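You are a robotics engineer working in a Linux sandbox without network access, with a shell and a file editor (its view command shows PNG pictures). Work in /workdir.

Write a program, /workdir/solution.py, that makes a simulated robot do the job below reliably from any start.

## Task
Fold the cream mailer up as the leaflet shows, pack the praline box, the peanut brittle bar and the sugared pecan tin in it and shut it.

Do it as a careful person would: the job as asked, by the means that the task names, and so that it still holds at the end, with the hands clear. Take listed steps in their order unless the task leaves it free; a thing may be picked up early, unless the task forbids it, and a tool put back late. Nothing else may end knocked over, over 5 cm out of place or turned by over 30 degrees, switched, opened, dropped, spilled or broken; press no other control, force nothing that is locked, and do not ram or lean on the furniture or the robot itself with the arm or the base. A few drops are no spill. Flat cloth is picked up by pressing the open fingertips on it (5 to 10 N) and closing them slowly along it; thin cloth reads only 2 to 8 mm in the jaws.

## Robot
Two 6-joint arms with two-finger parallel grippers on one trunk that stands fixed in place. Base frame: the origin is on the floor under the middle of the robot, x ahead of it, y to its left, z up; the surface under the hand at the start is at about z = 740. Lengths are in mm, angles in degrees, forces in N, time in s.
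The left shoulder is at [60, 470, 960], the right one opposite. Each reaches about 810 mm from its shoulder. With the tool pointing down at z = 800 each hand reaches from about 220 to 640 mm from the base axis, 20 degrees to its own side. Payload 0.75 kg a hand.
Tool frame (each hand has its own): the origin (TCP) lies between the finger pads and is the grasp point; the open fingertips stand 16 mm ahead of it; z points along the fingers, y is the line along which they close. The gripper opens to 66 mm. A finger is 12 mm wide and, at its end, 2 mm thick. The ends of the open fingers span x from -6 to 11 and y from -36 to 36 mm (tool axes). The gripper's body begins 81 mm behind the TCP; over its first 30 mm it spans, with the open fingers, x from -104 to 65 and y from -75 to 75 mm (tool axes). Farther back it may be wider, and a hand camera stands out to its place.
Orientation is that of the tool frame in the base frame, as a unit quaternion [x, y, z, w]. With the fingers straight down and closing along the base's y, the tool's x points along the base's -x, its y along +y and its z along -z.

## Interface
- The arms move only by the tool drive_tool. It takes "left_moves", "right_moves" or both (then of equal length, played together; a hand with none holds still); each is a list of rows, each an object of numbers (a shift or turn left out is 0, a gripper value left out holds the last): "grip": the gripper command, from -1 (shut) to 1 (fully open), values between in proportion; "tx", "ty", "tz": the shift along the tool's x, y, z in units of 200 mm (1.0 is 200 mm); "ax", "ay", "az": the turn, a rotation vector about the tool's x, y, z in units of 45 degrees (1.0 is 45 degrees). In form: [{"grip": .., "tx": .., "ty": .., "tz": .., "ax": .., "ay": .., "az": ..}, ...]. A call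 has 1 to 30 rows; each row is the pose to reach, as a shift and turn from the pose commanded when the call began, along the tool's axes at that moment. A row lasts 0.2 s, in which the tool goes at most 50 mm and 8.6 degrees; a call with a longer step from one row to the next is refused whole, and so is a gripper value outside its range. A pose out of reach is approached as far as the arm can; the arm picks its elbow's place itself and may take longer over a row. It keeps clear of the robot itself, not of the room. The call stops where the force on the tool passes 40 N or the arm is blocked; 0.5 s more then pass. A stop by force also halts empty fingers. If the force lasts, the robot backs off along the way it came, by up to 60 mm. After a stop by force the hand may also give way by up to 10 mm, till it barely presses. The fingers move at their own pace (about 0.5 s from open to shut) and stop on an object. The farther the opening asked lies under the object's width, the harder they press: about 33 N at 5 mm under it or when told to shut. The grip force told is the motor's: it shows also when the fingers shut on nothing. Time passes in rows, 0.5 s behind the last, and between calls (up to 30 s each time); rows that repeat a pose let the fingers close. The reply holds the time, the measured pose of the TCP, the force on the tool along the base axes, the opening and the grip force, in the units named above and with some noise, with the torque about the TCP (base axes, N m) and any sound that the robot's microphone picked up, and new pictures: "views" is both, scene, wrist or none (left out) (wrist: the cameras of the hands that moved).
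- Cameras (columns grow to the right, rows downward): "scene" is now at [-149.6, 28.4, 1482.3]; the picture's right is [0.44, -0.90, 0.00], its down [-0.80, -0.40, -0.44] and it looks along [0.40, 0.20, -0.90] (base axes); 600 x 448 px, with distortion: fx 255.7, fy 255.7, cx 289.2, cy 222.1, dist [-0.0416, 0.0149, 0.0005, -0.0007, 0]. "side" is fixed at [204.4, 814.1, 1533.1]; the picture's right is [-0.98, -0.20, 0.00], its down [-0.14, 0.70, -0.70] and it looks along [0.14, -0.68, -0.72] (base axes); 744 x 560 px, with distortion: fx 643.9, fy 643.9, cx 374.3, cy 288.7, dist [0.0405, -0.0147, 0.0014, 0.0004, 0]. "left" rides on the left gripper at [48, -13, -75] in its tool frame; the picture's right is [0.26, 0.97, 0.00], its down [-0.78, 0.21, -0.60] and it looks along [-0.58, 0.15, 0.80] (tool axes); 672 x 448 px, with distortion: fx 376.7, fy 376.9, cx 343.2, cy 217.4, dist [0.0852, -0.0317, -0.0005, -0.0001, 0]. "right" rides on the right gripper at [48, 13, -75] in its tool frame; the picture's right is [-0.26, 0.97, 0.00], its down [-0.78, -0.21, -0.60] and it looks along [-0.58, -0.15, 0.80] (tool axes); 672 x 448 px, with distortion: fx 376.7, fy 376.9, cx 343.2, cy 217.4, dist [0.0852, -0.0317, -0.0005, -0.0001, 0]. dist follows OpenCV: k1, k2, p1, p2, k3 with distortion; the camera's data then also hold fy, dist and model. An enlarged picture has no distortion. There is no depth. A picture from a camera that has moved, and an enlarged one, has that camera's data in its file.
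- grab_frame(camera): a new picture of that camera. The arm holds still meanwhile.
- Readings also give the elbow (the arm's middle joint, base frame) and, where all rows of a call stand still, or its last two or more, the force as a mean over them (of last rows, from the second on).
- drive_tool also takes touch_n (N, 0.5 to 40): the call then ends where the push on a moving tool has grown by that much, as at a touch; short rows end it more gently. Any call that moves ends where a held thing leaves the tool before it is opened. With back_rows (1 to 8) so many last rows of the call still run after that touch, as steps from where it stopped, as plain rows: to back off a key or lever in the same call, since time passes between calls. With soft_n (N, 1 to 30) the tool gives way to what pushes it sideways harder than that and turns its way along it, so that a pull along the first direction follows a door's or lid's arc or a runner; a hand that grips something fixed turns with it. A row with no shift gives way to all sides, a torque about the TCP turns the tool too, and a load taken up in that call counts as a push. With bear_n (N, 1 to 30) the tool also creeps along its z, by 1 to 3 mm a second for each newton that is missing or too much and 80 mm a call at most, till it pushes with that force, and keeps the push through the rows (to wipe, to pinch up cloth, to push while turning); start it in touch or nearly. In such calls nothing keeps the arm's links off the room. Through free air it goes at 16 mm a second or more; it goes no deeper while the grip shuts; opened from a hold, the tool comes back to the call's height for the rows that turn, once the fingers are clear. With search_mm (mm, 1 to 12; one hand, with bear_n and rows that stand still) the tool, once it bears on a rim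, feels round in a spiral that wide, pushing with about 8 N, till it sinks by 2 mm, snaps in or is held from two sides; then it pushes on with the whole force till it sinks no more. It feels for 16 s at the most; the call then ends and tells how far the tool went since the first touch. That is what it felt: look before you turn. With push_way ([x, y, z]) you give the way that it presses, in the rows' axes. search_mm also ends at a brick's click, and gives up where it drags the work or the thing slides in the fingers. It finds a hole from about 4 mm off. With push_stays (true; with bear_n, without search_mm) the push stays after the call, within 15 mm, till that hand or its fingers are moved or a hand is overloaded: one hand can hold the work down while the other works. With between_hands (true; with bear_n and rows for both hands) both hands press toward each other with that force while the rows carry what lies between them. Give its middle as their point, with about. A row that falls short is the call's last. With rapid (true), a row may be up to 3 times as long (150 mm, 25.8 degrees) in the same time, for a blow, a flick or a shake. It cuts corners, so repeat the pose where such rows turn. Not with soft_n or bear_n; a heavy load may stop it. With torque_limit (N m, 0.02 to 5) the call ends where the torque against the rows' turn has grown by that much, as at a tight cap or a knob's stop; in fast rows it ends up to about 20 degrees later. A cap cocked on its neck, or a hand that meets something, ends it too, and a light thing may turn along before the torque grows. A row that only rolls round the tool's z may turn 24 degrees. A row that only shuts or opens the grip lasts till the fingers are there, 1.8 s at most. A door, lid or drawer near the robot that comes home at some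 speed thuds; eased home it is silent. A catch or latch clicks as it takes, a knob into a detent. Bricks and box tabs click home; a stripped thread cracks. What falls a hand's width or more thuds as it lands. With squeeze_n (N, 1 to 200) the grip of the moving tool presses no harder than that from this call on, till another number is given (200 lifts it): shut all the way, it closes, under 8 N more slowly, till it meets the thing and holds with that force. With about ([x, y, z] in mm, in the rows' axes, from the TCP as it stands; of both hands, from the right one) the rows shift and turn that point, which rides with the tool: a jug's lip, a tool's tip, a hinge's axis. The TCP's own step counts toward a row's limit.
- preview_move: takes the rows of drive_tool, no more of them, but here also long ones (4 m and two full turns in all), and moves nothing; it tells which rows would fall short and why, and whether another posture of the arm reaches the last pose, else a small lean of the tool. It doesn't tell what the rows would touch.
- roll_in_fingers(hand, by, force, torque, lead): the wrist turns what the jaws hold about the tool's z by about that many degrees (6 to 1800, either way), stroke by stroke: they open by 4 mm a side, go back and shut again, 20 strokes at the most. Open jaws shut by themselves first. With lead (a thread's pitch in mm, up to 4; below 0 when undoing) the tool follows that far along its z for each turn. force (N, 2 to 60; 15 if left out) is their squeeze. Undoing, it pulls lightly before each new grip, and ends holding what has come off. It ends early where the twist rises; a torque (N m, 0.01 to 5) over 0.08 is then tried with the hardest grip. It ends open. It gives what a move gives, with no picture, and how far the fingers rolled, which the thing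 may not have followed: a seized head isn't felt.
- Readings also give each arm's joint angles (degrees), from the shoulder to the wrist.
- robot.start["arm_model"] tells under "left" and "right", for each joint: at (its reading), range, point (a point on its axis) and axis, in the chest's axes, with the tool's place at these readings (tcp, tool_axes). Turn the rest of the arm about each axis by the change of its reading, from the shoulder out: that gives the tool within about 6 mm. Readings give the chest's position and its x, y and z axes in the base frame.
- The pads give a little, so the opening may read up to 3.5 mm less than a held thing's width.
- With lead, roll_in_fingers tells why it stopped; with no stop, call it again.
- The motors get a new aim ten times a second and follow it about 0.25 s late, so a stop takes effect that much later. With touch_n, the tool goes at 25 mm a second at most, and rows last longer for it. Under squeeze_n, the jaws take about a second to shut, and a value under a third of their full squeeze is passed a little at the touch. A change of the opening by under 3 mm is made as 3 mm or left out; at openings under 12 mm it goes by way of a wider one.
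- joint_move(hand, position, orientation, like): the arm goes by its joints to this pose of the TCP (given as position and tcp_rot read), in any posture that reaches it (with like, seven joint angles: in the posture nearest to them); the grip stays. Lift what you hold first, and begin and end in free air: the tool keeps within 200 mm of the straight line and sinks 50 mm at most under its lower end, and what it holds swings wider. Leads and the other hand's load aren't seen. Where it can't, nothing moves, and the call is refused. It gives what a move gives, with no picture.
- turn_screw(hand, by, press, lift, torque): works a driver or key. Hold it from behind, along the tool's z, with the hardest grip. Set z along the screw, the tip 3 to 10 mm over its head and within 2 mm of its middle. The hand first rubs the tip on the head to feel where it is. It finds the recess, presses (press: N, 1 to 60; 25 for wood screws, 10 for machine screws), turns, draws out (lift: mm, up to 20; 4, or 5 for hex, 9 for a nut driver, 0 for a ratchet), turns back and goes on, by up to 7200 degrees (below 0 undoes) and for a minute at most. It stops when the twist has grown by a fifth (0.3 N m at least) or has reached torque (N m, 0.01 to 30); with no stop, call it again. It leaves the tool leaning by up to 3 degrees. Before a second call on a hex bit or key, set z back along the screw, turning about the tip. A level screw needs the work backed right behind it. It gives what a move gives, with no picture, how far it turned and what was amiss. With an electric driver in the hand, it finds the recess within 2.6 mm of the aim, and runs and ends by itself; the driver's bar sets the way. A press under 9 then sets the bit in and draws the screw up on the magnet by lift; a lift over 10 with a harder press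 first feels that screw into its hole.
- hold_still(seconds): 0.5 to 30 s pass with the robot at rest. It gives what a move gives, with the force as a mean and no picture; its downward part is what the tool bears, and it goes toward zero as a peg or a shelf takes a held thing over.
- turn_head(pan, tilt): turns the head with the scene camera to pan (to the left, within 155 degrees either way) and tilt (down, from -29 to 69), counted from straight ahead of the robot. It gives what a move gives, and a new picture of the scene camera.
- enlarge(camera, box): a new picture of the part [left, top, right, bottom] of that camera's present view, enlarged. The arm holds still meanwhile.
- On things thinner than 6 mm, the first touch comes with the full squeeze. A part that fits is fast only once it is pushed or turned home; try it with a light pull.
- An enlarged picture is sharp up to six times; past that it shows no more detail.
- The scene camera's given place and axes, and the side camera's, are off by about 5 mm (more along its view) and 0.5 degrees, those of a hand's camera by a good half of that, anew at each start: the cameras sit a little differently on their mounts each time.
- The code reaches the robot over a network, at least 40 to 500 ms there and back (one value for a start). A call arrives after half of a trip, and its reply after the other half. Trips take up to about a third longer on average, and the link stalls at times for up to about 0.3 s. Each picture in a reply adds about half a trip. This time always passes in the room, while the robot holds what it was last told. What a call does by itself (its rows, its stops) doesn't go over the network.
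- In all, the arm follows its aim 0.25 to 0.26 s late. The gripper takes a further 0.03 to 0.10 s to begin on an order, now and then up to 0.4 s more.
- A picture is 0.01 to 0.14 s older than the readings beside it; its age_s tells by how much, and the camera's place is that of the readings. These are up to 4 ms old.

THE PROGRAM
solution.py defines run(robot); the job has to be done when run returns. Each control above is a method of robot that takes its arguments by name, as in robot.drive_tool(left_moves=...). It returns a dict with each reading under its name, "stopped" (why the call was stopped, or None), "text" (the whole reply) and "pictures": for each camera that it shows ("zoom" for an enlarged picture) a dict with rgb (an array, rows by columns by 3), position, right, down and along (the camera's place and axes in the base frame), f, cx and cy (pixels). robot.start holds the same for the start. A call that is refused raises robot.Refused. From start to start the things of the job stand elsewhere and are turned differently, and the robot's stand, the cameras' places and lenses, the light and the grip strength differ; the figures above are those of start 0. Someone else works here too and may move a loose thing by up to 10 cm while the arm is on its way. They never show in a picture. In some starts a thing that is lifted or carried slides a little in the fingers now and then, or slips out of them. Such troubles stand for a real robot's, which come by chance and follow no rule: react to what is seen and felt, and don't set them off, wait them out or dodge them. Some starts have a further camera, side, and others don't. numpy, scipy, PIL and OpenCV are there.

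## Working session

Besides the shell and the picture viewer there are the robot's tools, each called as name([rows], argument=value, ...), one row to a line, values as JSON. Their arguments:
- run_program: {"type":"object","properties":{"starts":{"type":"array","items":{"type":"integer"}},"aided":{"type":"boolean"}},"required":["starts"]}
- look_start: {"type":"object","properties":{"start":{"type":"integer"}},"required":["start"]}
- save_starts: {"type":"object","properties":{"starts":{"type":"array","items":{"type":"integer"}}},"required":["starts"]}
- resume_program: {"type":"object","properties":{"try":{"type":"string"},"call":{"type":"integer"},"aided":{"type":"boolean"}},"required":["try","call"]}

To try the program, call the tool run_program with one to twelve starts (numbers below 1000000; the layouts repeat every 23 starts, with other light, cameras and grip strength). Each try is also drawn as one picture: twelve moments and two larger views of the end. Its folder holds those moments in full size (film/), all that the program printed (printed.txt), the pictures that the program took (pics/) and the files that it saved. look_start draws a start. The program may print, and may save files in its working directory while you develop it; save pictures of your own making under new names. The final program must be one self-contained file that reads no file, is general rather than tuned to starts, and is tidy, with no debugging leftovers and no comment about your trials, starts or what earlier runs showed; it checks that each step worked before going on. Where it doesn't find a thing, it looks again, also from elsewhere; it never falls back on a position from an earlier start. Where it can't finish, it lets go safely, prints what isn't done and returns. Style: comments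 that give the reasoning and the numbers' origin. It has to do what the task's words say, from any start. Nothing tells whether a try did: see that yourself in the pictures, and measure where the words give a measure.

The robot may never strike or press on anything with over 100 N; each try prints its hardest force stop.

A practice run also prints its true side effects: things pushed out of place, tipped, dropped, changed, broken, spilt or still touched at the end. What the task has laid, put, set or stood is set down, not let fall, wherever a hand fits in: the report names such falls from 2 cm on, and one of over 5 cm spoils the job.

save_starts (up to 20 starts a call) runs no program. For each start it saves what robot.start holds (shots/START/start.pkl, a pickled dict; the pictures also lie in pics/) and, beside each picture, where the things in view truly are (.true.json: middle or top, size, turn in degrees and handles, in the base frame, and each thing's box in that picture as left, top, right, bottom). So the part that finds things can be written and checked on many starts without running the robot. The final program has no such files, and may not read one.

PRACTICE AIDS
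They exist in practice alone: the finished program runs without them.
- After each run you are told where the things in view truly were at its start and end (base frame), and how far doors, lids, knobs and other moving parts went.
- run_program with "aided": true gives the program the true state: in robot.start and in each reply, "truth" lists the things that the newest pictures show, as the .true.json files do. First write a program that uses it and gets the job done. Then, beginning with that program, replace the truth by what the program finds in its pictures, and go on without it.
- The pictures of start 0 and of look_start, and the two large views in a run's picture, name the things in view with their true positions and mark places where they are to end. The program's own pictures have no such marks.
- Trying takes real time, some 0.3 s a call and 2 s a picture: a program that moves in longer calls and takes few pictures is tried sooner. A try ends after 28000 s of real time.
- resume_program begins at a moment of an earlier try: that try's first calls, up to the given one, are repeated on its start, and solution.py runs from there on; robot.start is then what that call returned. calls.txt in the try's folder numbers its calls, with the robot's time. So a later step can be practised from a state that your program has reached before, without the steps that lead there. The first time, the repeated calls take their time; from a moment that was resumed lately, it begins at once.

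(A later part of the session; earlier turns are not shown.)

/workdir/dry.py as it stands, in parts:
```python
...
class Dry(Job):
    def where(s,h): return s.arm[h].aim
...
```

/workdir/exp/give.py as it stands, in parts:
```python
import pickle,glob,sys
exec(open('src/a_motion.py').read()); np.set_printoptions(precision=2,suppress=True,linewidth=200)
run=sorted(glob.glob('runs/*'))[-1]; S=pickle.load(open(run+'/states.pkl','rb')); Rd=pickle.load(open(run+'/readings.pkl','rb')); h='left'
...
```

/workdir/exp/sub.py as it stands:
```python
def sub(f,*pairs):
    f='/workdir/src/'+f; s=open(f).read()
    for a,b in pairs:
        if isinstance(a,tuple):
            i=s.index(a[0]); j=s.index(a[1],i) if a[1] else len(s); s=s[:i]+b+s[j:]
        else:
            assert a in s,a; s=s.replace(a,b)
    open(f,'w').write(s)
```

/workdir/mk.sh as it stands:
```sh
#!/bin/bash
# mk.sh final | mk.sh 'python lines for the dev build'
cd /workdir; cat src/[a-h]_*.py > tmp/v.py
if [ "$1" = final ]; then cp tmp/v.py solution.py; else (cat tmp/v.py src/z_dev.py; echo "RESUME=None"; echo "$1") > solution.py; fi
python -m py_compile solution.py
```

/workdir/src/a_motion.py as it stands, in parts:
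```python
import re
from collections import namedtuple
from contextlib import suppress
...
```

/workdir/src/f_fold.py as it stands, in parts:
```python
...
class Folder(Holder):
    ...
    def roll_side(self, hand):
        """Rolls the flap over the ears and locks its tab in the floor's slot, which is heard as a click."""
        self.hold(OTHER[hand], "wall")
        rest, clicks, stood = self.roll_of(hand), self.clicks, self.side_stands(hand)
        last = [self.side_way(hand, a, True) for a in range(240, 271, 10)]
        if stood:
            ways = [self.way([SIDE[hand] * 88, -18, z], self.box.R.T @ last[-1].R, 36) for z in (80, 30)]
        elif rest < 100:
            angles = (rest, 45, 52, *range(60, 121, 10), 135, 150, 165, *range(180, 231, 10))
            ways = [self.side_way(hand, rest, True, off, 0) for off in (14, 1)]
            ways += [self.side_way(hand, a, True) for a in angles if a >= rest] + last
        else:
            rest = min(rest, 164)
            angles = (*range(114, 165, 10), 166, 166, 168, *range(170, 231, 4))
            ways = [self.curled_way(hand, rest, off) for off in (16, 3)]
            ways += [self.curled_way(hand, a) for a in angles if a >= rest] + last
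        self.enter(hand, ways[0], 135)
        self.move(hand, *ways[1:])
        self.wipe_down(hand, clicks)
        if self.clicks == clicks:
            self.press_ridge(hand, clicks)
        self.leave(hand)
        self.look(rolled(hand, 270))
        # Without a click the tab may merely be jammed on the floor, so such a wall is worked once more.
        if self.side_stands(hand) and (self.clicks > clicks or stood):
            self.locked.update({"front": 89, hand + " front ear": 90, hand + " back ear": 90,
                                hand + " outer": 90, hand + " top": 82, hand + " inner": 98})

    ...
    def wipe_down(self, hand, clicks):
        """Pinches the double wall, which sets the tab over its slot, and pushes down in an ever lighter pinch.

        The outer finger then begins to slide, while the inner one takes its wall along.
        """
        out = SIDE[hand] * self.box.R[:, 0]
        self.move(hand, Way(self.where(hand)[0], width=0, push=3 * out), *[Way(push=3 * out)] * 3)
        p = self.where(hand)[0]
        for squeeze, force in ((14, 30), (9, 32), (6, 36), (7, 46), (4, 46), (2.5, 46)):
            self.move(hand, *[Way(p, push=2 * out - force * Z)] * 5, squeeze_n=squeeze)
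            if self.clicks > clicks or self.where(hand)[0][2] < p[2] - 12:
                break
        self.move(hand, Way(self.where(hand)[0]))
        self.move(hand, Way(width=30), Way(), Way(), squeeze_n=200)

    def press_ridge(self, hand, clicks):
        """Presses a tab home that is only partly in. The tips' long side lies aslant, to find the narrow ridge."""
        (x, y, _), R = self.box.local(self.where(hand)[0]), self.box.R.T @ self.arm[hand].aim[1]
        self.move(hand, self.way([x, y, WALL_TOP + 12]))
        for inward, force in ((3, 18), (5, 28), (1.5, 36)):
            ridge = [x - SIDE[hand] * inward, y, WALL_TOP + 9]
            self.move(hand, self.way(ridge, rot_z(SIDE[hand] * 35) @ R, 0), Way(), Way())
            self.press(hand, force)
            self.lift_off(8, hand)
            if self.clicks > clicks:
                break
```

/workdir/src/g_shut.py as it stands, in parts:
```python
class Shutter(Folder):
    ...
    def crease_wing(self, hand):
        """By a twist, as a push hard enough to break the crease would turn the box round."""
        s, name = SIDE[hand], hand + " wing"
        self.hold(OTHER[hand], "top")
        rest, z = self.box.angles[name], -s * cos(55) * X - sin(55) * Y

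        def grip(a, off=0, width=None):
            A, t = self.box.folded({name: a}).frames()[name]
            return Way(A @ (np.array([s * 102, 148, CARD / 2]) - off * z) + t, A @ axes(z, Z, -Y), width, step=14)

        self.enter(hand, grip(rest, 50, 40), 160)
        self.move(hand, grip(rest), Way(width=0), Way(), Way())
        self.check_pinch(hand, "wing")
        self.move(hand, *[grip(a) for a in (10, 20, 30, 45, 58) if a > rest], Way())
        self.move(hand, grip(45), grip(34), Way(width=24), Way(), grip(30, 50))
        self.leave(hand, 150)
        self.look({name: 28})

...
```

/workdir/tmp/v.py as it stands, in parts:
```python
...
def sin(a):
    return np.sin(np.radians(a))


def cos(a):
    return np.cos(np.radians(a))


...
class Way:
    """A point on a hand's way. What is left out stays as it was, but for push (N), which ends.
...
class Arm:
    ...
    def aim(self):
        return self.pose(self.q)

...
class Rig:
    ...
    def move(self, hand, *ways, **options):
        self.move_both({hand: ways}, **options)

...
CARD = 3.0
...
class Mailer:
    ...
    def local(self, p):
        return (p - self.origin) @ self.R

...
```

```bash
cd /workdir; for s in 072_start58 072_start63 072_start65 071_start67 072_start47 072_start50 072_start84; do echo "#### $s"; awk '/^== /{p=($0~/crease the back/)} p' runs/$s/log.txt | grep "scoop\|==\|feel_down L" | cut -c1-150; done
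```

```text
#### 072_start58
== #138 t137 crease the back wall
  #152 feel_down L -15,-81,10 e-0,-1,3 w66 |
  #154 scoop L -15,-77,10 e0,-2,1 w66 |
  #156 scoop L -15,-77,15 e-0,-3,-1 w66 | mailer[376  5  3 -91  2]
  #158 scoop L -14,-79,10 e1,0,-0 w66 | mailer[376  5  2 -91  0]
  #160 scoop L -15,-77,9 e0,-2,0 w66 |
  #164 scoop L -17,50,155 e-2,0,-1 w66 |
== #174 t197 crease the back wall
  #188 feel_down L -16,-81,9 e-1,-1,2 w66 |
  #190 scoop L -14,-77,9 e1,-3,0 w66 |
  #192 scoop L -14,-77,15 e1,-3,-1 w66 | mailer[377  6  3 -91  2] b=2
  #194 scoop L -15,-80,9 e0,-0,-1 w66 | mailer[377  6  2 -91  0] b=0
  #196 scoop L -15,-77,9 e0,-2,0 w66 |
  #200 scoop L -14,46,154 e1,-3,-3 w66 | mailer[383  7 24 -91 31] f=7 b=31 ro=3 lo=2 mailer[411  7 44 -91 76] b=76
#### 072_start63
== #136 t134 crease the back wall
  #150 feel_down L -16,-81,10 e-1,-1,4 w66 |
  #152 scoop L -14,-75,10 e1,-1,1 w66 |
  #154 scoop L -17,-64,18 e-2,11,3 w66 |
  #156 scoop L -15,-78,11 e0,1,1 w66 |
  #158 scoop L -16,-75,8 e-1,-1,-0 w66 |
  #162 scoop L -16,50,154 e-1,0,-3 w66 |
== #172 t194 crease the back wall
  #186 feel_down L -16,-81,8 e-1,-0,2 w66 |
  #188 feel_down L -15,-81,8 e-0,-0,6 w65 |
  #190 scoop L -15,-75,9 e0,-0,0 w66 |
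  #192 scoop L -15,-75,15 e0,-1,-0 w66 | mailer[376 -1  3 -91  3] b=2
  #194 scoop L -16,-79,10 e-1,1,-1 w66 | mailer[376 -1  2 -91  1]
  #196 scoop L -17,-74,9 e-2,0,1 w66 |
  #200 scoop L -13,46,153 e2,-4,-3 w66 | mailer[383 -1 25 -91 31] f=7 b=31 mailer[410 -1 44 -91 76] b=76 ro=2
#### 072_start65
== #109 t161 crease the back wall
  #123 feel_down L -17,-83,10 e-2,-2,3 w66 |
  #125 scoop L -13,-75,11 e2,-1,3 w66 |
  #127 scoop L -19,-63,17 e-4,11,1 w66 |
  #129 scoop L -16,-78,11 e-1,1,0 w66 |
  #131 scoop L -16,-76,9 e-1,-2,0 w66 |
  #135 scoop L -16,50,155 e-1,1,-1 w66 |
== #145 t240 crease the back wall
  #159 feel_down L -17,-82,8 e-2,-1,2 w66 |
  #161 feel_down L -17,-82,8 e-2,-1,6 w66 |
  #163 scoop L -14,-76,10 e1,-2,1 w66 |
  #165 scoop L -14,-76,15 e1,-2,-1 w66 | mailer[379  2  3 -91  2] b=2
  #167 scoop L -15,-79,11 e0,-0,0 w66 | mailer[379  2  2 -91  0]
  #169 scoop L -14,-76,9 e1,-2,0 w66 |
  #173 scoop L -12,47,154 e3,-3,-3 w66 | mailer[385  2 25 -91 31] f=7 b=31 ro=2 mailer[413  2 44 -91 76] b=76
#### 071_start67
== #109 t126 crease the back wall
  #123 feel_down L -16,-82,9 e-1,-1,2 w66 |
  #125 feel_down L -16,-82,9 e-1,-1,6 w66 |
  #127 scoop L -14,-76,10 e1,-1,2 w66 |
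  #129 scoop L -19,-64,16 e-4,10,1 w66 |
  #131 scoop L -15,-78,11 e0,2,1 w66 |
  #133 scoop L -14,-75,9 e1,-1,0 w66 |
  #137 scoop L -15,50,155 e0,1,-2 w66 |
== #147 t193 crease the back wall
  #161 feel_down L -15,-81,9 e0,-0,2 w66 |
  #163 scoop L -14,-76,9 e1,-1,1 w66 |
  #165 scoop L -14,-75,14 e1,-1,-1 w66 | mailer[378  4  3 -90  2] b=2
  #167 scoop L -15,-79,11 e-0,0,1 w66 |
  #169 scoop L -14,-75,9 e1,-0,0 w66 |
  #173 scoop L -13,44,154 e2,-5,-3 w66 | mailer[385  4 25 -90 31] f=7 b=31 mailer[412  4 44 -90 76] b=75
#### 072_start47
== #145 t159 crease the back wall
  #159 feel_down L -15,-81,10 e0,-0,4 w66 |
  #161 scoop L -14,-75,9 e1,-1,0 w66 |
  #163 scoop L -15,-75,16 e0,-0,0 w66 | mailer[377  0  3 -89  3] b=2
  #165 scoop L -15,-79,11 e0,0,1 w66 | mailer[377  0  2 -89  1]
  #167 scoop L -16,-74,9 e-1,0,0 w66 |
  #171 scoop L -13,45,153 e2,-5,-4 w66 | mailer[384  0 25 -89 32] f=7 b=32 ro=2 mailer[410  1 44 -89 75] b=75
#### 072_start50
== #65 t86 crease the back wall
  #79 scoop L -16,-74,6 e-1,0,-1 w66 |
  #81 scoop L -15,-73,12 e-0,1,-2 w66 | mailer[368 -1  3 -90  2] b=2
  #83 scoop L -15,-79,8 e0,0,-0 w66 |
  #85 scoop L -17,-72,5 e-2,2,-2 w66 | mailer[368 -1  2 -90  0]
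  #89 scoop L -13,45,152 e2,-5,-3 w66 | mailer[375 -1 25 -91 32] f=7 b=32 mailer[401 -1 44 -91 75] b=75
#### 072_start84
== #189 t256 crease the back wall
  #203 feel_down L -16,-81,9 e-1,-0,2 w66 |
  #205 scoop L -15,-74,10 e-0,0,2 w66 |
  #207 scoop L -15,-74,14 e-0,0,-2 w66 | mailer[371 -5  3 -89  2]
  #209 scoop L -15,-79,9 e-0,0,-1 w66 |
  #211 scoop L -16,-73,9 e-1,1,0 w66 |
  #215 scoop L -12,46,155 e3,-4,-2 w66 | mailer[377 -5 24 -90 31] f=7 b=31 ro=2 mailer[405 -4 44 -90 76] b=76
```

```bash
cd /workdir; for s in 072_start58 071_start55 072_start47 072_start50; do echo "#### $s"; awk '/^== /{p=($0~/left back ear/)} p' runs/$s/log.txt | grep -v "feel_down" | cut -c1-210; done; grep -h "fold_ear" runs/07[12]*/log.txt | grep "=1[2-9][0-9]" | awk '{print $3,$5}' | tr '\n' ';' | cut -c1-2500
```

```text
#### 072_start58
== #265 t360 fold the left back ear in
  #266 SEE q0.99 [370.9   2.8] -91.5  ERR [-1.2 -0.3] 0.0  (0s)
  #271 hold_wall R 45,-49,37 e0,-0,-0 w2 |
  #273 hold_wall R 44,-46,37 e-1,-1,-0 w2 | mailer[371  9  2 -91  0] f=88
  #275 hold_wall R 44,-45,37 e-0,0,-0 w2 |
  #276 SEE q0.97 [369.5   4.7] -91.1 f89 ERR [-1.1 -0.3] 0.0  (1s)
  #278 slide_home R 49,-38,37 e-1,-1,-0 w2 | mailer[376  6  2 -90  0]
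  #279 SEE q0.98 [374.6   1.7] -89.9  ERR [-1.1 -0.3] 0.0  (0s)
  #284 fold_ear L -91,48,28 e-22,26,4 w0 | mailer[374  6  2 -89  0] lbe=30 lW=6 b=97
  #285 hold_  mailer[374  4  2 -89  0]
  #287 fold_ear L -165,-0,36 e-0,-0,0 w0 | mailer[370  7  2 -88  0] lbe=13 lW=-1 b=82
  #291 SEE q0.98 [369.8   2.4] -87.9 lbe18 ERR [-1.1 -0.1] 0.1 lbe+5 (1s)
== #291 t401 fold the left back ear in
  #296 fold_ear L -67,20,25 e2,-2,1 w0 | mailer[372  6  2 -89  0] lbe=130 b=73
  #299 fold_ear L -165,-0,36 e0,-0,0 w0 | lbe=76
  #303 SEE q0.95 [371.4   1.2] -89.0 b72 lbe77 ERR [-0.8 -0.3] 0.2  (1s)
#### 071_start55
== #245 t310 fold the left back ear in
  #246 SEE q0.98 [373.3  -4.3] -90.9  ERR [-1.3 -1.2] -0.2  (0s)
  #251 hold_wall R 44,-49,37 e-1,1,-0 w2 |
  #253 hold_wall R 44,-46,37 e-1,-1,-0 w2 | f=88
  #255 hold_wall R 44,-46,37 e-0,0,-0 w2 | mailer[377 -3  1 -90  0]
  #256 SEE q0.98 [371.3  -4.4] -90.5 f89 rfe0 ERR [-1.1 -1.1] -0.1  (1s)
  #261 fold_ear L -95,53,27 e-27,32,4 w0 | mailer[380 -5  1 -92  0] lbe=35 lW=8 b=95
  #264 fold_ear L -165,0,35 e0,0,-1 w0 | mailer[374 -2  2 -88  0] f=91 lbe=18 lW=1 b=82
  #268 SEE q0.98 [368.   -4.2] -88.4 lfe-3 lbe20 ERR [-1.1 -1.9] 0.1  (1s)
== #268 t348 fold the left back ear in
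  #273 fold_ear L -67,19,24 e2,-3,0 w0 | lbe=132 b=74
  #276 fold_ear L -164,-1,35 e1,-1,-1 w0 | lbe=77
  #278 leave L -230,2,110 e-0,1,-0 w0 | mailer[376 -2  2 -89  0]
  #280 SEE q0.98 [370.   -3.6] -89.7 b72 lfe0 lbe78 ERR [-1.  -1.4] -0.2  (1s)
#### 072_start47
== #239 t337 fold the left back ear in
  #240 SEE q0.99 [373.1  -2.5] -89.6  ERR [-1.5 -1.1] -0.0  (0s)
  #245 hold_wall R 43,-48,38 e-2,-0,1 w2 |
  #247 hold_wall R 43,-45,38 e-2,-1,1 w2 | f=88
  #249 hold_wall R 43,-45,38 e-0,1,0 w2 |
  #250 SEE q0.98 [372.4  -2.1] -89.5 f90 ERR [-1.3 -1.2] -0.0  (1s)
  #255 fold_ear L -67,19,24 e2,-2,0 w0 | lbe=135 b=72
  #258 fold_ear L -165,-1,35 e-0,-1,-1 w0 | lbe=80
  #262 SEE q0.94 [372.8  -1.5] -89.4 b71 lbe81 ERR [-0.9 -1. ] -0.1  (1s)
#### 072_start50
== #157 t282 fold the left back ear in
  #158 SEE q0.99 [371.1  -2.5] -90.3  ERR [-1.5 -0.1] 0.0  (0s)
  #163 hold_wall R 45,-49,38 e-0,0,0 w2 |
  #165 hold_wall R 44,-46,38 e-1,-2,0 w2 | mailer[367 -2  2 -90  0] f=88
  #167 hold_wall R 45,-46,38 e0,-0,-0 w2 |
  #168 SEE q0.99 [368.2  -1.4] -89.9 f89 ERR [-1.4 -0.3] 0.2  (1s)
  #170 slide_home R 45,-40,38 e2,-4,-0 w2 | mailer[371 -2  1 -90  0]
  #171 SEE q0.99 [372.   -1.9] -90.1  ERR [-1.9 -0.2] 0.2  (0s)
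  #176 fold_ear L -68,20,24 e1,-2,1 w0 | lbe=134 b=73
  #177 hold_  lbe=136
  #179 fold_ear L -165,-0,35 e0,-0,-1 w0 | lbe=80
  #183 SEE q0.99 [372.6  -1.7] -90.1 b73 lbe81 ERR [-1.3 -0.1] 0.1  (1s)
L e1,-2,-0;L e-1,4,1;R e-1,-2,1;R e2,4,1;L e1,-1,1;L e-1,5,1;R e-1,-2,1;R e1,4,1;L e3,-1,1;L e0,4,1;R e-2,-2,0;R e1,4,0;L e2,-3,0;L e-2,4,1;R e-3,-2,1;R e1,4,1;L e2,-2,0;L e-2,5,1;R e-1,-3,1;R e2,5,1;L e2,-2,1;L e0,5,1;R e-2,-3,2;R e1,4,0;L e1,-2,-0;L e-2,5,1;R e-2,-2,1;R e2,4,1;L e1,-2,0;L e-1,5,0;R e-2,-2,1;R e0,5,1;L e2,-3,1;L e-0,4,2;R e-1,-1,-1;R e0,3,-0;L e2,-2,1;L e-0,4,1;R e-2,-1,1;R e0,5,2;L e2,-2,0;L e-1,4,1;R e-1,-2,1;R e-0,4,1;L e1,-2,1;L e-2,5,1;R e-1,-3,1;R e1,5,0;L e2,-3,1;L e-2,4,1;R e-3,-2,1;R e1,3,1;L e2,-1,2;L e-1,5,1;R e-2,-2,2;R e0,4,1;L e2,-2,0;L e-1,4,2;R e-0,-1,1;R e1,4,1;L e2,-3,1;L e-1,4,1;R e-2,-2,0;R e1,5,1;L e1,-2,1;L e-2,4,1;R e-1,-2,0;R e1,4,2;L e2,-2,1;L e-0,4,1;R e-1,-3,0;R e1,4,1;L e2,-2,1;L e-2,5,0;R e-2,-3,1;R e1,3,1;L e1,-2,1;L e-1,4,0;R e-2,-2,0;R e1,4,1;L e2,-2,0;L e-0,4,1;R e-2,-2,1;R e1,4,1;L e1,-2,1;L e-1,4,1;R e-1,-0,1;R e0,4,2;
```

```bash
cd /workdir; python - <<'E'
import sys; sys.path.insert(0,'exp')
from sub import sub
sub('g_shut.py',
("""        rest, z = self.box.angles[name], -s * cos(55) * X - sin(55) * Y
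""","""        # From a flatter slant than 59 the wrist would pass its straight posture; from a steeper one the fingers meet the tuck flap.
        rest, z = self.box.angles[name], -s * cos(59) * X - sin(59) * Y
"""),
("np.array([s * 102, 148, CARD / 2])","np.array([s * 105, 148, CARD / 2])"))
sub('f_fold.py',
("""        self.wipe_down(hand, clicks)
        if self.clicks == clicks:
            self.press_ridge(hand, clicks)
""","""        middle = self.wipe_down(hand, clicks)
        if self.clicks == clicks:
            self.press_ridge(hand, middle, clicks)
"""),
("""        The outer finger then begins to slide, while the inner one takes its wall along.
""","""        The outer finger then begins to slide, while the inner one takes its wall along. Gives the wall's middle.
"""),
("""            if self.clicks > clicks or self.where(hand)[0][2] < p[2] - 12:
                break
        self.move(hand, Way(self.where(hand)[0]))
        self.move(hand, Way(width=30), Way(), Way(), squeeze_n=200)
""","""            # Once both fingers slide, more push would only tip the box.
            if self.clicks > clicks or self.where(hand)[0][2] < p[2] - 5.5:
                break
        self.move(hand, Way(self.where(hand)[0]))
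        self.move(hand, Way(width=30), Way(), Way(), squeeze_n=200)
        return p
"""),
("def press_ridge(self, hand, clicks):","def press_ridge(self, hand, middle, clicks):"),
("(x, y, _), R = self.box.local(self.where(hand)[0]), self.box.R.T @ self.arm[hand].aim[1]","(x, y, _), R = self.box.local(middle), self.box.R.T @ self.arm[hand].aim[1]"),
("for inward, force in ((3, 18), (5, 28), (1.5, 36)):","for inward, force in ((0, 18), (2, 28), (1, 36)):"))
E
./mk.sh 'Dev.TRIES=3'; python dry.py '[(x,y,w,640,z) for x,y,w in ((362,0,-90),(392,0,-90),(368,-14,-94),(368,14,-86),(384,-14,-86),(384,14,-94)) for z in (-1,1)]'
```

```text
362 0 -90 -1
    crease the back wall {'stand': -3} 
    crease the front wall {'stand': 7} 
362 0 -90 1
392 0 -90 -1
392 0 -90 1
368 -14 -94 -1
    crease the back wall {'stand': 3} 
    crease the front wall {'stand': 7} 
368 -14 -94 1
368 14 -86 -1
    crease the back wall {'stand': 0} 
    crease the front wall {'stand': 7} 
368 14 -86 1
384 -14 -86 -1
384 -14 -86 1
384 14 -94 -1
384 14 -94 1
```

```bash
cd /workdir; cat src/c_vision.py
```

```text
# ------------------------------------------------------------------ pictures

TABLE = 740.0


class View:
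    """A picture with its camera; `camera` (axes, place) replaces the one that was read."""

    def __init__(self, picture, camera=None):
        self.rgb = cv2.GaussianBlur(picture["rgb"].astype(np.float32), (0, 0), 0.8)
        self.size = np.array(self.rgb.shape[1::-1])
        self.f = np.array([picture["f"], picture.get("fy", picture["f"])])
        self.centre = np.array([picture["cx"], picture["cy"]]) - 0.5     # pixel centres at whole numbers
        self.dist = np.array(picture.get("dist", np.zeros(5)), float)
        self.camera = camera or camera_of(picture)
        red, green, blue = cv2.split(self.rgb)
        # Card is the brightest thing in view, and wood differs from it most in blue.
        self.light = (green + 2 * blue) / 3
        self.light /= max(np.percentile(self.light, 99), 120)
        # Shaded card differs from wood in redness only. One unit is a clear edge in either.
        self.tones = np.dstack([np.log(self.light + 0.1) / 0.15, (red - green) / (red + green + 20) / 0.05])
        # The robot is dark and has no colour.
        dark = (red - blue < 0.3 * red + 3) & (abs(red - green) < 0.12 * red + 4) & (self.light < 0.4) | (red + green < 70)
        self.dark = cv2.morphologyEx(dark.astype(np.uint8), cv2.MORPH_OPEN, np.ones((4, 4)))
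        self.ignore(self.dark)

    def ignore(self, mask):
        self.clear = np.float32(cv2.erode(1 - mask, np.ones((7, 7)), borderValue=0))

    def covered(self, *bodies):
        """The mask of convex bodies, each given by points."""
        mask = np.zeros_like(self.dark)
        for points in bodies:
            cv2.fillConvexPoly(mask, cv2.convexHull(np.int32(self.pixels(points))), 1)
        return mask

    def pixels(self, P, camera=None):
        R, origin = camera or self.camera
        c = (P - origin) @ R
        depth = np.maximum(c[..., 2], 1)
        x, y = np.clip(c[..., 0] / depth, -1.6, 1.6), np.clip(c[..., 1] / depth, -1.6, 1.6)
        k1, k2, p1, p2, _ = self.dist
        r = x * x + y * y
        k = 1 + r * (k1 + k2 * np.minimum(r, 1.5))
        return np.stack([x * k + 2 * p1 * x * y + p2 * (r + 2 * x * x),
                         y * k + 2 * p2 * x * y + p1 * (r + 2 * y * y)], -1) * self.f + self.centre

    def sample(self, image, uv):
        uv = uv.astype(np.float32)
        return cv2.remap(np.asarray(image, np.float32), uv[..., 0], uv[..., 1], cv2.INTER_LINEAR)


def camera_of(picture):
    R = np.c_[picture["right"], picture["down"], picture["along"]]
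    return Rotation.from_matrix(R).as_matrix(), np.array(picture["position"], float)


def nudged(camera, x):
    """The camera after a turn x[:3] and a shift x[3:6] in its own axes."""
    return camera[0] @ rot(x[:3]), camera[1] + camera[0] @ x[3:6]


def edge_field(image):
    """Edges as vectors of twice their angle, so that their sign does not count; a step of 1 gives length 0.5."""
    across, down = (np.atleast_3d(cv2.Sobel(image, -1, *order)) / 4 for order in ((1, 0), (0, 1)))
    field = np.dstack([(across ** 2 - down ** 2).sum(2), 2 * (across * down).sum(2)])
    return field / (np.linalg.norm(field, axis=2, keepdims=True) + 1)


class Plan:
    """A grid of square cells on a level plane; rows run along the base's x, columns along its y."""

    def __init__(self, low, high, cell, z=TABLE):
        self.low, self.cell = np.array(low[:2], float), cell
        x, y = np.meshgrid(np.arange(low[0], high[0], cell), np.arange(low[1], high[1], cell), indexing="ij")
        self.points = np.stack([x, y, np.full_like(x, z)], -1).astype(float)

    def seen(self, view, image):
        return view.sample(image, view.pixels(self.points))

    def filled(self, *polygons):
        mask = np.zeros(self.points.shape[:2], np.uint8)
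        for polygon in polygons:
            cv2.fillPoly(mask, [np.int32(16 * (polygon[:, 1::-1] - self.low[::-1]) / self.cell)], 1, shift=4)
        return mask

    def match(self, score, shape, yaws, band):
        """Best place and yaw for shape(yaw): score high within it and low in a band round it.

        Where the score has an edge field behind it, the edges along the shape's outline count too.
        """
        half = int(max(abs(np.vstack(shape(yaw))[:, :2]).max() for yaw in yaws) / self.cell + band / self.cell) + 1
        stamp = Plan(-half * self.cell * np.ones(2), (half + 0.5) * self.cell * np.ones(2), self.cell)
        score = cv2.copyMakeBorder(score, *[half] * 4, cv2.BORDER_CONSTANT)
        best = (-np.inf,)
        for yaw in yaws:
            inner = stamp.filled(*shape(yaw))
            outer = cv2.distanceTransform(1 - inner, cv2.DIST_L2, 3) * self.cell < band
            ring = outer - inner.astype(np.float32)
            weights = (inner / inner.sum() - ring / ring.sum()) / 2
            if score.ndim > 2:
                outline = edge_field(cv2.GaussianBlur(np.float32(3 * inner), (0, 0), 0.6))
                weights = np.dstack([weights, outline / np.linalg.norm(outline, axis=2).sum()])
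            fit = cv2.matchTemplate(score, np.float32(weights), cv2.TM_CCORR)
            if fit.max() > best[0]:
                best = (fit.max(), self.points.reshape(-1, 3)[fit.argmax()], yaw)
        return best


def align(view, outline, spread, reaches, x=None):
    """Fits parameters, known to `spread`, so that a model's edges fall on the picture's.

    outline(x) gives the edges that show at x: a function from parameters to their pixels, their
    outward normals and the sign of their step in brightness (0 if unknown). Each edge point is
    drawn to the steps within `reach` pixels along its normal, the nearer the stronger.
    Gives the parameters, their covariance and the number of edge points found and sought.
    """
    spread = np.array(spread, float)
    x = np.zeros(len(spread)) if x is None else np.array(x, float)
    for reach in reaches:
        pixels, normals, signs = outline(x)
        uv = pixels(x)
        if len(uv) < 4:
            return x, np.diag(spread ** 2), 0, 0
        J = np.stack([((pixels(x + d / 100) - uv) * normals).sum(1) * 100 for d in np.diag(spread)], 1)
        t = np.arange(-reach, reach + 0.1, 0.5)
        steps, clear = edge_steps(view, uv, normals, signs, t)
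        change = np.zeros(len(x))
        for width in reach * np.array([0.5, 0.4, 0.3, 0.25, 0.25, 0.25]):
            pull = steps * np.exp(-0.5 * ((t - (J @ change)[:, None]) / width) ** 2)
            total = pull.sum(1) + 1e-9
            found = total / (total + 0.5)
            # Neighbouring points err alike, so each counts as if good to a few pixels only.
            weight = found / width ** 2
            knowledge = J.T @ (J * weight[:, None]) + np.eye(len(x))
            change = np.linalg.solve(knowledge, J.T @ (weight * (pull @ t) / total) - x / spread)
        x = x + change * spread
    return x, np.linalg.inv(knowledge) * np.outer(spread, spread), found.sum(), clear[:, len(t) // 2].sum()


def edge_steps(view, uv, normals, signs, t):
    """How sharp a step there is at the offsets t from each point, and where the view is clear."""
    line = uv[:, None] + normals[:, None] * t[:, None]
    inner, outer = line - normals[:, None], line + normals[:, None]
    # A bright card's edge falls by over 0.1 in two pixels, wood grain and creases by under 0.04.
    signed = ((view.sample(view.light, inner) - view.sample(view.light, outer)) * signs[:, None] - 0.03) / 0.1
    either = np.linalg.norm(view.sample(view.tones, inner) - view.sample(view.tones, outer), axis=2) - 0.4
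    clear = view.sample(view.clear, line) > 0.9
    return np.maximum(np.where(signs[:, None], signed, either), 0) ** 2 * clear, clear


# ------------------------------------------------------------------ seeing the mailer

def make_rim():
    """Points along all panels' outlines: panel, place, outward way, and the crease they lie on."""
    rim = []
    for index, (name, (_, _, _, outline)) in enumerate(PANELS.items()):
        turning = np.sign(cv2.contourArea(np.float32(outline), True))
        for a, b in zip(outline, np.roll(outline, -1, 0)):
            length = np.linalg.norm(b - a)
            for u in (np.arange(round(length / 7)) + 0.5) / max(round(length / 7), 1):
                p, out = a + u * (b - a), turning * np.array([b[1] - a[1], a[0] - b[0]]) / length
                beyond = panel_at(p + 0.6 * out)
                rim.append((index, *p, *out, -1 if beyond < 0 else max(index, beyond)))
    rim = np.array(rim)
    return rim[:, 0].astype(int), rim[:, 1:3], rim[:, 3:5], rim[:, 5].astype(int)


FLAT = Plan((-260, -140), (260, 280), 0.5)
PANEL_MAP = np.max([(i + 1) * FLAT.filled(panel[3]) for i, panel in enumerate(PANELS.values())], 0).astype(int) - 1


def panel_at(p):
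    i = np.clip(np.round((p[..., :2] - FLAT.low) / FLAT.cell).astype(int), 0, np.array(PANEL_MAP.shape) - 1)
    return PANEL_MAP[i[..., 0], i[..., 1]]


RIM = make_rim()


def stacked(box):
    frames = box.frames()
    return np.array([frames[name][0] for name in PANELS]), np.array([frames[name][1] for name in PANELS])


def card_hit(R, t, eye, P):
    """How far in front of the points P the rays from the eye first meet card (-inf: never), and which."""
    start = np.einsum("ki,kij->kj", eye - t, R)[:, None]
    ray = (P - eye) @ R
    share = (CARD / 2 - start[..., 2]) / np.where(abs(ray[..., 2]) < 1e-6, 1e-6, ray[..., 2])
    hit = (panel_at(np.clip(start + share[..., None] * ray, -999, 999)) == np.arange(len(R))[:, None]) & (share > 0)
    ahead = np.where(hit, 1 - share, -np.inf)
    return ahead.max(0) * np.linalg.norm(P - eye, axis=1), ahead.argmax(0)


def faces(box, R, t, eye):
    """Whether each panel shows its inner face, and how bright it is beside level card."""
    inner = ((eye - t) * R[:, :, 2]).sum(1) > CARD / 2
    # The light is overhead, so the bent tuck flap shades all that is under it.
    shade = np.interp(np.where(inner, 1, -1) * R[:, 2, 2], (-0.1, 0.05, 0.4, 0.8), (0.2, 0.5, 0.75, 1))
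    return inner, shade * np.where(inner, np.interp(box.angles["tuck"] + box.angles["lid"], (20, 50, 90), (1, 0.45, 0.2)), 1)


def visible_rim(view, box, camera):
    """Points on the edges of the faces that a camera sees.

    Gives their panels, their places on the flat blank, their outward normals in the picture
    and the sign of their step in brightness.
    """
    (R, t), eye = stacked(box), camera[1]
    inner, shade = faces(box, R, t, eye)
    open_rim = abs(np.array([0, *box.angles.values(), 90]))[RIM[3]] > 25
    index, flat, out, crease = (part[open_rim] for part in RIM)
    A, local = R[index], np.c_[flat, CARD * inner[index]]
    P = np.einsum("nij,nj->ni", A, local) + t[index]
    outward = np.einsum("nij,nj->ni", A[:, :, :2], out)
    along = np.cross(A[:, :, 2], outward)
    across = np.cross(along, P - eye)
    across *= (np.sign((across * outward).sum(1)) / np.linalg.norm(across, axis=1))[:, None]
    uv = view.pixels(P, camera)
    normals = (view.pixels(P + along, camera) - uv)[:, ::-1] * [1, -1]
    normals *= (np.sign((normals * (view.pixels(P + across, camera) - uv)).sum(1)) / (np.linalg.norm(normals, axis=1) + 1e-9))[:, None]
    gap, behind = card_hit(R, t, eye, P + 4 * across)
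    backed, bright, raised = gap > -np.inf, shade[index] > 0.7, P[:, 2] > TABLE + 8
    cut = (crease < 0) & raised & ((outward * (eye - P)).sum(1) > 0)
    # Beside a cut edge that shows, the clearer step is on the side of the brighter card.
    local[cut & ~bright, 2] = CARD - local[cut & ~bright, 2]
    contrast = np.log(shade[index] / np.where(backed & ~(cut & bright), shade[behind], 0.4))   # wood, cut edge
    keep = ((card_hit(R, t, eye, P - 2 * outward)[0] < 0.5) & ((uv > -30) & (uv < view.size + 30)).all(1)
            & (cut | ~backed | (abs(contrast) > 0.2)) & (raised | bright))      # a wall's foot is lost in its shadow
    signs = np.sign(contrast) * (abs(contrast) > 0.45) * bright
    return index[keep], local[keep], normals[keep], signs[keep]


def placed(box, index, local):
    R, t = stacked(box)
    return np.einsum("nij,nj->ni", R[index], local) + t[index]


def mailer_outline(view, model):
    """For align(); model(x) gives the mailer and the camera."""

    def outline(x):
        index, local, normals, signs = visible_rim(view, *model(x))

        def pixels(x):
            box, camera = model(x)
            # The last parameter is the blur by which a bright thing looks bigger.
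            return view.pixels(placed(box, index, local), camera) + x[-1] * signs[:, None] * normals

        return pixels, normals, signs

    return outline


def evidence(view, box):
    """The edges of this mailer that the picture shows, and those that it should show."""
    index, local, normals, signs = visible_rim(view, box, view.camera)
    uv = view.pixels(placed(box, index, local))
    steps, clear = edge_steps(view, uv, normals, signs, np.arange(-3, 3.1))
    # Points that fall together in the picture count once.
    weight = clear.all(1) / np.exp(-(abs(uv[:, None] - uv) ** 2).sum(2) / 32).sum(1)
    return np.array([weight @ np.minimum(steps.max(1), 1), weight.sum()])


class Judge:
    """Rates how well a mailer explains a picture, by its edges and by its faces; a second picture may count too."""

    SHADES = np.linspace(0.1, 1, 10)

    def __init__(self, view, leaflet, second=None):
        self.view, self.second = view, second and Judge(second, leaflet)
        tones, use = view.tones[::2, ::2], view.clear[::2, ::2].copy()
        if leaflet is not None:      # it is as white as card
            use *= 1 - view.covered(np.c_[leaflet, np.full(len(leaflet), TABLE)])[::2, ::2]
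        wood = np.median(tones[use > 0], axis=0)
        card = np.median(tones[view.light[::2, ::2] >= np.percentile(view.light, 98), 1])
        # Faces that look down are lit by the wood, and take on its colour.
        models = [wood] + [(np.log(shade + 0.1) / 0.15, np.interp(shade, (0.2, 0.4), ((card + wood[1]) / 2, card))) for shade in self.SHADES]
        misfits = np.array([np.minimum((((tones - model) / (2.5, 1.2)) ** 2).sum(2) / 4, 1) for model in models])
        self.gains = ((misfits[0] - misfits) * use).reshape(len(models), -1)

    def __call__(self, box):
        (R, t), eye = stacked(box), self.view.camera[1]
        drawn = np.zeros(self.view.dark[::2, ::2].shape, np.uint8)
        corners = [np.c_[panel[3], np.full(len(panel[3]), CARD / 2)] @ A.T + p for panel, A, p in zip(PANELS.values(), R, t)]
        for points, shade in sorted(zip(corners, faces(box, R, t, eye)[1]), key=lambda face: -np.linalg.norm(face[0].mean(0) - eye)):
            cv2.fillPoly(drawn, [np.int32(8 * self.view.pixels(points))], 1 + int(abs(self.SHADES - shade).argmin()), shift=4)
        # A tuck flap bent that far under a raised lid would look like the lid, but it would spring back.
        impossible = box.angles["tuck"] > 85 and box.angles["lid"] < 50
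        # About 0.9 of true edge points are found, and 0.2 of false ones. One counts as 200 pixels of a face.
        rating = evidence(self.view, box) @ [1, -0.55] + self.gains[drawn.ravel(), np.arange(drawn.size)].sum() / 50
        return rating - 50 * impossible + (self.second(box) if self.second else 0)


def search_place(view, box, reach, step):
    """The mailer, shifted by up to `reach` and turned to where its edges fit the picture best."""
    index, local, normals, _ = visible_rim(view, box, view.camera)
    points, facing = (placed(box, index, local) - box.origin)[::2], np.degrees(np.arctan2(normals[::2, 1], normals[::2, 0]))
    slopes = [cv2.Sobel(view.tones, -1, *order) / 4 for order in ((1, 0), (0, 1))]
    maps = []
    for a in range(0, 180, 15):
        edges = np.clip(np.linalg.norm(cos(a) * slopes[0] + sin(a) * slopes[1], axis=2) - 0.4
                        - np.linalg.norm(cos(a) * slopes[1] - sin(a) * slopes[0], axis=2), 0, 1) * view.clear
        maps.append(cv2.blur(cv2.dilate(edges, np.ones((3, 3))), (step, step)) + 0.4 * (1 - view.clear))
    maps = np.array(maps)
    shifts = np.array([(x, y, 0) for x in range(-reach, reach + 1, step) for y in range(-reach, reach + 1, step)])
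    best = (-np.inf,)
    for turn in np.arange(-reach, reach + 1, step * 1.5) / 3:
        uv = np.clip(view.pixels(box.origin + shifts[:, None] + points @ rot_z(turn).T).round(), 0, view.size - 1).astype(int)
        fit = maps[np.round((facing - turn) / 15).astype(int) % 12, uv[..., 1], uv[..., 0]].mean(1)
        if fit.max() > best[0]:
            best = (fit.max(), shifts[fit.argmax()], turn)
    return box.moved(*best[1:])


def search_angles(judge, box, likely):
    """Tries each of these creases through its whole range; on equal evidence the likely angle wins."""
    for name, angle in likely.items():
        # The lid stops on the front wall, the tuck flap on the wings.
        tried = [box.angles[name], *range(-6, {"lid": 94, "tuck": 118}.get(name, 146), 3)]
        box = max((box.folded({name: a}, box.tipped) for a in tried),
                  key=lambda box: judge(box) - min(abs(box.angles[name] - angle) / 20, 1.5))
    return box


def refine(view, box, spreads, reaches):
    """Fits the place and the creases' angles, which are known to `spreads`."""
    names = [name for name in CREASES if spreads[name]]

    def model(x):
        angles = {name: box.angles[name] + change for name, change in zip(names, x[3:])}
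        return box.folded(angles, box.tipped).moved(x[:2], x[2]), view.camera

    return model(align(view, mailer_outline(view, model), [5, 5, 2, *map(spreads.get, names), 0.3], reaches)[0])[0]


def track(judge, before, expected, spreads, tippings):
    """The mailer as the picture shows it, and the share of its edges that are found.

    It is sought near its last place with only the expected creases changed; where that
    leaves edges unexplained, with all broken creases changed, and then with any, farther away.
    """
    view, found = judge.view, []
    loose = {name: expected.get(name, before.angles[name]) for name in CREASES if spreads[name]}
    broken = {name: angle for name, angle in loose.items() if angle or name in expected}
    ways = [{name: before.angles[name] + u * (a - before.angles[name]) for name, a in expected.items()}
            for u in np.linspace(0, 1, 11 if expected else 1)]
    for reach, step, likely in ((10, 2, expected), (10, 2, broken), (120, 6, loose)):
        guesses = [before.folded(angles, tipped) for tipped in tippings for angles in ways[::10]]
        box = max((refine(view, search_place(view, box, reach, step), spreads, (6, 4)) for box in guesses), key=judge)
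        box = max([box] + [box.folded(angles, box.tipped) for angles in ways], key=judge)
        found.append(refine(view, search_angles(judge, box, likely), spreads, (6, 4, 3)))
        box = max(found, key=judge)
        seen, sought = evidence(view, box)
        if seen > (0.85 if likely is expected else 0.72) * sought:
            break
    return box, seen / max(sought, 45)


def card_score(view):
    """Near 1 on card, near -1 on wood, 0 where the robot is in the way."""
    return np.clip((view.light - 0.72) / 0.1, -1, 1) * (1 - view.dark)


def find_blank(view):
    """The flat blank, wherever it lies, and the share of its outline that is seen there."""
    plan = Plan((150, -560), (760, 560), 4)
    shape = lambda yaw: [panel[3] @ rot_z(yaw)[:2, :2].T for panel in PANELS.values()]
    _, origin, yaw = plan.match(plan.seen(view, card_score(view)), shape, range(-180, 180, 3), 20)
    model = lambda x: (Mailer(origin + [x[0], x[1], 0], rot_z(yaw + x[2])), view.camera)
    x, _, found, sought = align(view, mailer_outline(view, model), [8, 8, 4, 0.5], (12, 6, 4))
    return model(x)[0], found / max(sought, 100)


# ------------------------------------------------------------------ seeing the other things

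ITEM_HEIGHT = 16.0
# Length, width, and the wrapper's range of hue and least saturation. The table's hue is 20 to 33.
ITEMS = {"praline box": (95, 50, (-85, 13), 0.1),
         "peanut brittle bar": (100, 40, (37, 66), 0.36),
         "sugared pecan tin": (53, 53, (72, 185), 0.14)}


def item_outline(name, yaw=0):
    length, width = ITEMS[name][:2]
    if length == width:
        a = np.arange(0, 360, 15)
        return np.c_[cos(a), sin(a)] * width / 2
    return np.array([[1, 1], [-1, 1], [-1, -1], [1, -1]]) * [length / 2, width / 2] @ rot_z(yaw)[:2, :2].T


def colour_score(view, hues, saturation):
    hue, strength, _ = cv2.split(cv2.cvtColor(view.rgb / 255, cv2.COLOR_RGB2HSV))
    within = np.ptp(hues) / 2 - abs(wrap(hue - np.mean(hues)))
    return np.clip(np.minimum(within / 3, (strength - saturation) / 0.05), -1, 1) * (1 - view.dark)


def wrapper_edges(view, points):
    """The edge field on a grid of points. Unlike a wrapper's colour, its edges outlast the glare on it."""
    green, blue = view.rgb[..., 1], view.rgb[..., 2]
    tones = np.dstack([view.tones, (green - blue) / (green + blue + 20) / 0.07])
    return edge_field(2 * view.sample(tones, view.pixels(points)))


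def find_item(view, name, low, high, z=TABLE, least=0.7):
    """Middle of the item's foot, its yaw, and whether it is truly seen there; it stands at height z."""
    colour, middle = colour_score(view, *ITEMS[name][2:]), z + ITEM_HEIGHT / 2
    round_one = ITEMS[name][0] == ITEMS[name][1]
    plan = Plan(low, high, 3, middle)
    _, centre, yaw = plan.match(plan.seen(view, colour), lambda yaw: [item_outline(name, yaw)],
                                [0] if round_one else range(0, 180, 10), 10)
    eye = view.camera[1]

    def shape(yaw):
        """The outlines of top and foot, as the camera sees them on the plane through the middle."""
        rays = item_outline(name, yaw) + centre[:2] - eye[:2]
        both = np.vstack([rays * (eye[2] - middle) / (eye[2] - height) for height in (z, z + ITEM_HEIGHT)])
        return [cv2.convexHull(np.float32(both + eye[:2] - centre[:2]))[:, 0]]

    for cell, reach, step in ((2, 90, 5), (1, 6, 1)):
        plan = Plan(centre - 100, centre + 100, cell, middle)
        score = np.dstack([plan.seen(view, colour), wrapper_edges(view, plan.points)])
        fit, centre, yaw = plan.match(score, shape, [0] if round_one else yaw + np.arange(-reach, reach, step), 6)
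    top = plan.seen(view, colour)[plan.filled(centre[:2] + item_outline(name, yaw)) > 0]
    # Colour and edges add up to 1 each. Other things' edges reach 0.7, but lack the colour.
    return np.r_[centre[:2], z], yaw, fit > least and (top > 0).mean() > 0.15


def hull_of(plan, mask, share):
    """The convex outline of the mask's patches that have at least this share of the biggest one's size."""
    count, labels, stats, _ = cv2.connectedComponentsWithStats(mask)
    if count < 2:
        return None
    sizes = np.r_[0, stats[1:, cv2.CC_STAT_AREA]]
    cells = np.argwhere(sizes[labels] >= share * sizes.max())
    return cv2.convexHull(np.float32(cells * plan.cell + plan.low))[:, 0].astype(float)


def depth_in(polygon, points):
    """How far inside a convex polygon each point lies; below 0 outside."""
    sides = np.roll(polygon, -1, 0) - polygon
    inward = sides[:, ::-1] * [-1, 1] / np.linalg.norm(sides, axis=1)[:, None]
    inward *= np.sign(cv2.contourArea(np.float32(polygon), True))
    return (np.asarray(points)[..., :2] @ inward.T - (polygon * inward).sum(1)).min(-1)


def blank_shape(box):
    return [box.origin[:2] + panel[3] @ box.R[:2, :2].T for panel in PANELS.values()]


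def find_table(view, blank):
    """Outlines of the table top, as far as it is seen, and of the part that the leaflet hides."""
    plan = Plan((150, -700), (900, 700), 2)
    opened = lambda mask, size: cv2.morphologyEx(np.uint8(mask), cv2.MORPH_OPEN, np.ones((size, size)))
    on_blank = cv2.dilate(plan.filled(*blank_shape(blank)), np.ones((5, 5)))
    wood, red = plan.seen(view, colour_score(view, (8, 42), 0.15)) > 0, plan.seen(view, view.rgb[..., 0])
    wood &= (red > 0.55 * np.median(red[wood])) & (on_blank == 0)       # the table's front face is darker
    white = plan.seen(view, np.minimum(view.light - 0.6, -colour_score(view, (0, 360), 0.33))) > 0
    leaflet = cv2.morphologyEx(np.uint8(white & (on_blank == 0) & (plan.points[..., 0] > 500)), cv2.MORPH_CLOSE, np.ones((5, 5)))
    wood = opened(cv2.morphologyEx(np.uint8(wood), cv2.MORPH_CLOSE, np.ones((5, 5))), 9)
    # Blank and leaflet together may cut the wood in two.
    return hull_of(plan, wood, 0.1), hull_of(plan, opened(leaflet, 4), 1)


# ------------------------------------------------------------------ where the hands truly are

def finger_edges():
    """Points on the open fingers' outline as a hand camera sees it, and their ways (tool axes).

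    The lines are fitted to the hand cameras' pictures; d is the distance behind the tip.
    """
    points, ways = [], []
    for s in (-1, 1):
        for d in range(2, 34, 2):
            points += [(-4.9 - 0.34 * d, s * (33 + 0.09 * d), -d), (5.1 + 0.21 * d, s * (33.6 + 0.43 * d), -d)]
            ways += [(0.34 * s, -0.09, s), (0.21 * s, 0.43, -s)]
        points += [(x, s * 33, 0) for x in np.linspace(-3.5, 3.5, 8)]
        ways += [(s, 0, 0)] * 8
    return np.array(points), np.array(ways)


def find_mount(view):
    """The hand camera's axes and place from the fingertips; view.camera holds their first guess."""
    points, ways = finger_edges()
    view.light = np.minimum(view.rgb[..., 0] / 180, 0.6)       # wood and card count alike here
    view.ignore(0 * view.dark)

    def outline(x):
        camera = nudged(view.camera, x)
        way = view.pixels(points + ways, camera) - view.pixels(points, camera)
        normals = way[:, ::-1] * [1, -1] / np.linalg.norm(way, axis=1)[:, None]
        return lambda x: view.pixels(points, nudged(view.camera, x)), normals, -np.ones(len(points))

    x, _, found, _ = align(view, outline, [0.2, 0.2, 0.2, 2.5, 2.5, 4], (40, 24, 12, 6, 4))
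    return nudged(view.camera, x), found / len(points)
```

```bash
cd /workdir; python - <<'E'
import sys; sys.path.insert(0,'exp')
from sub import sub
sub('a_motion.py',
("import re\nfrom collections",'''"""Folds the cream mailer as its leaflet shows, packs the three sweets in it and shuts it.

The flat blank is the target on which cameras and arms are calibrated. It is then slid to where
both hands reach it, and folded in the leaflet's order: front and back wall, ears, side walls
rolled over and locked, sweets in, wings and tuck flap, lid. One hand holds while the other works.
After each step a model of the hinged panels is fitted to a new picture; that tells whether the
step worked, and where the next one has to act. Lengths are in mm, angles in degrees, forces in N.
"""
import re
from collections'''))
E
./mk.sh final; grep -n -i "trial\|start \|run \|debug" solution.py | head; awk 'length>140' solution.py | wc -l; wc solution.py; python -m pyflakes solution.py 2>&1 | head
```

```text
507:    """A grid of square cells on a level plane; rows run along the base's x, columns along its y."""
624:    start = np.einsum("ki,kij->kj", eye - t, R)[:, None]
627:    hit = (panel_at(np.clip(start + share[..., None] * ray, -999, 999)) == np.arange(len(R))[:, None]) & (share > 0)
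1235:            R = next((R for R in poses if all(self.fits(hand, p, R) for p in (start, start + 70 * Z, start + 80 * way))), None)
1240:        self.jump(hand, start + 70 * Z, R)
1241:        self.move(hand, Way(start + 10 * Z, width=0), Way())
1404:            box = Mailer(start + u * shift - R @ middle, R)
1617:            start = tip(0, length + 6)
2
  2163  14535 109072 solution.py
python3.13: No module named pyflakes
```

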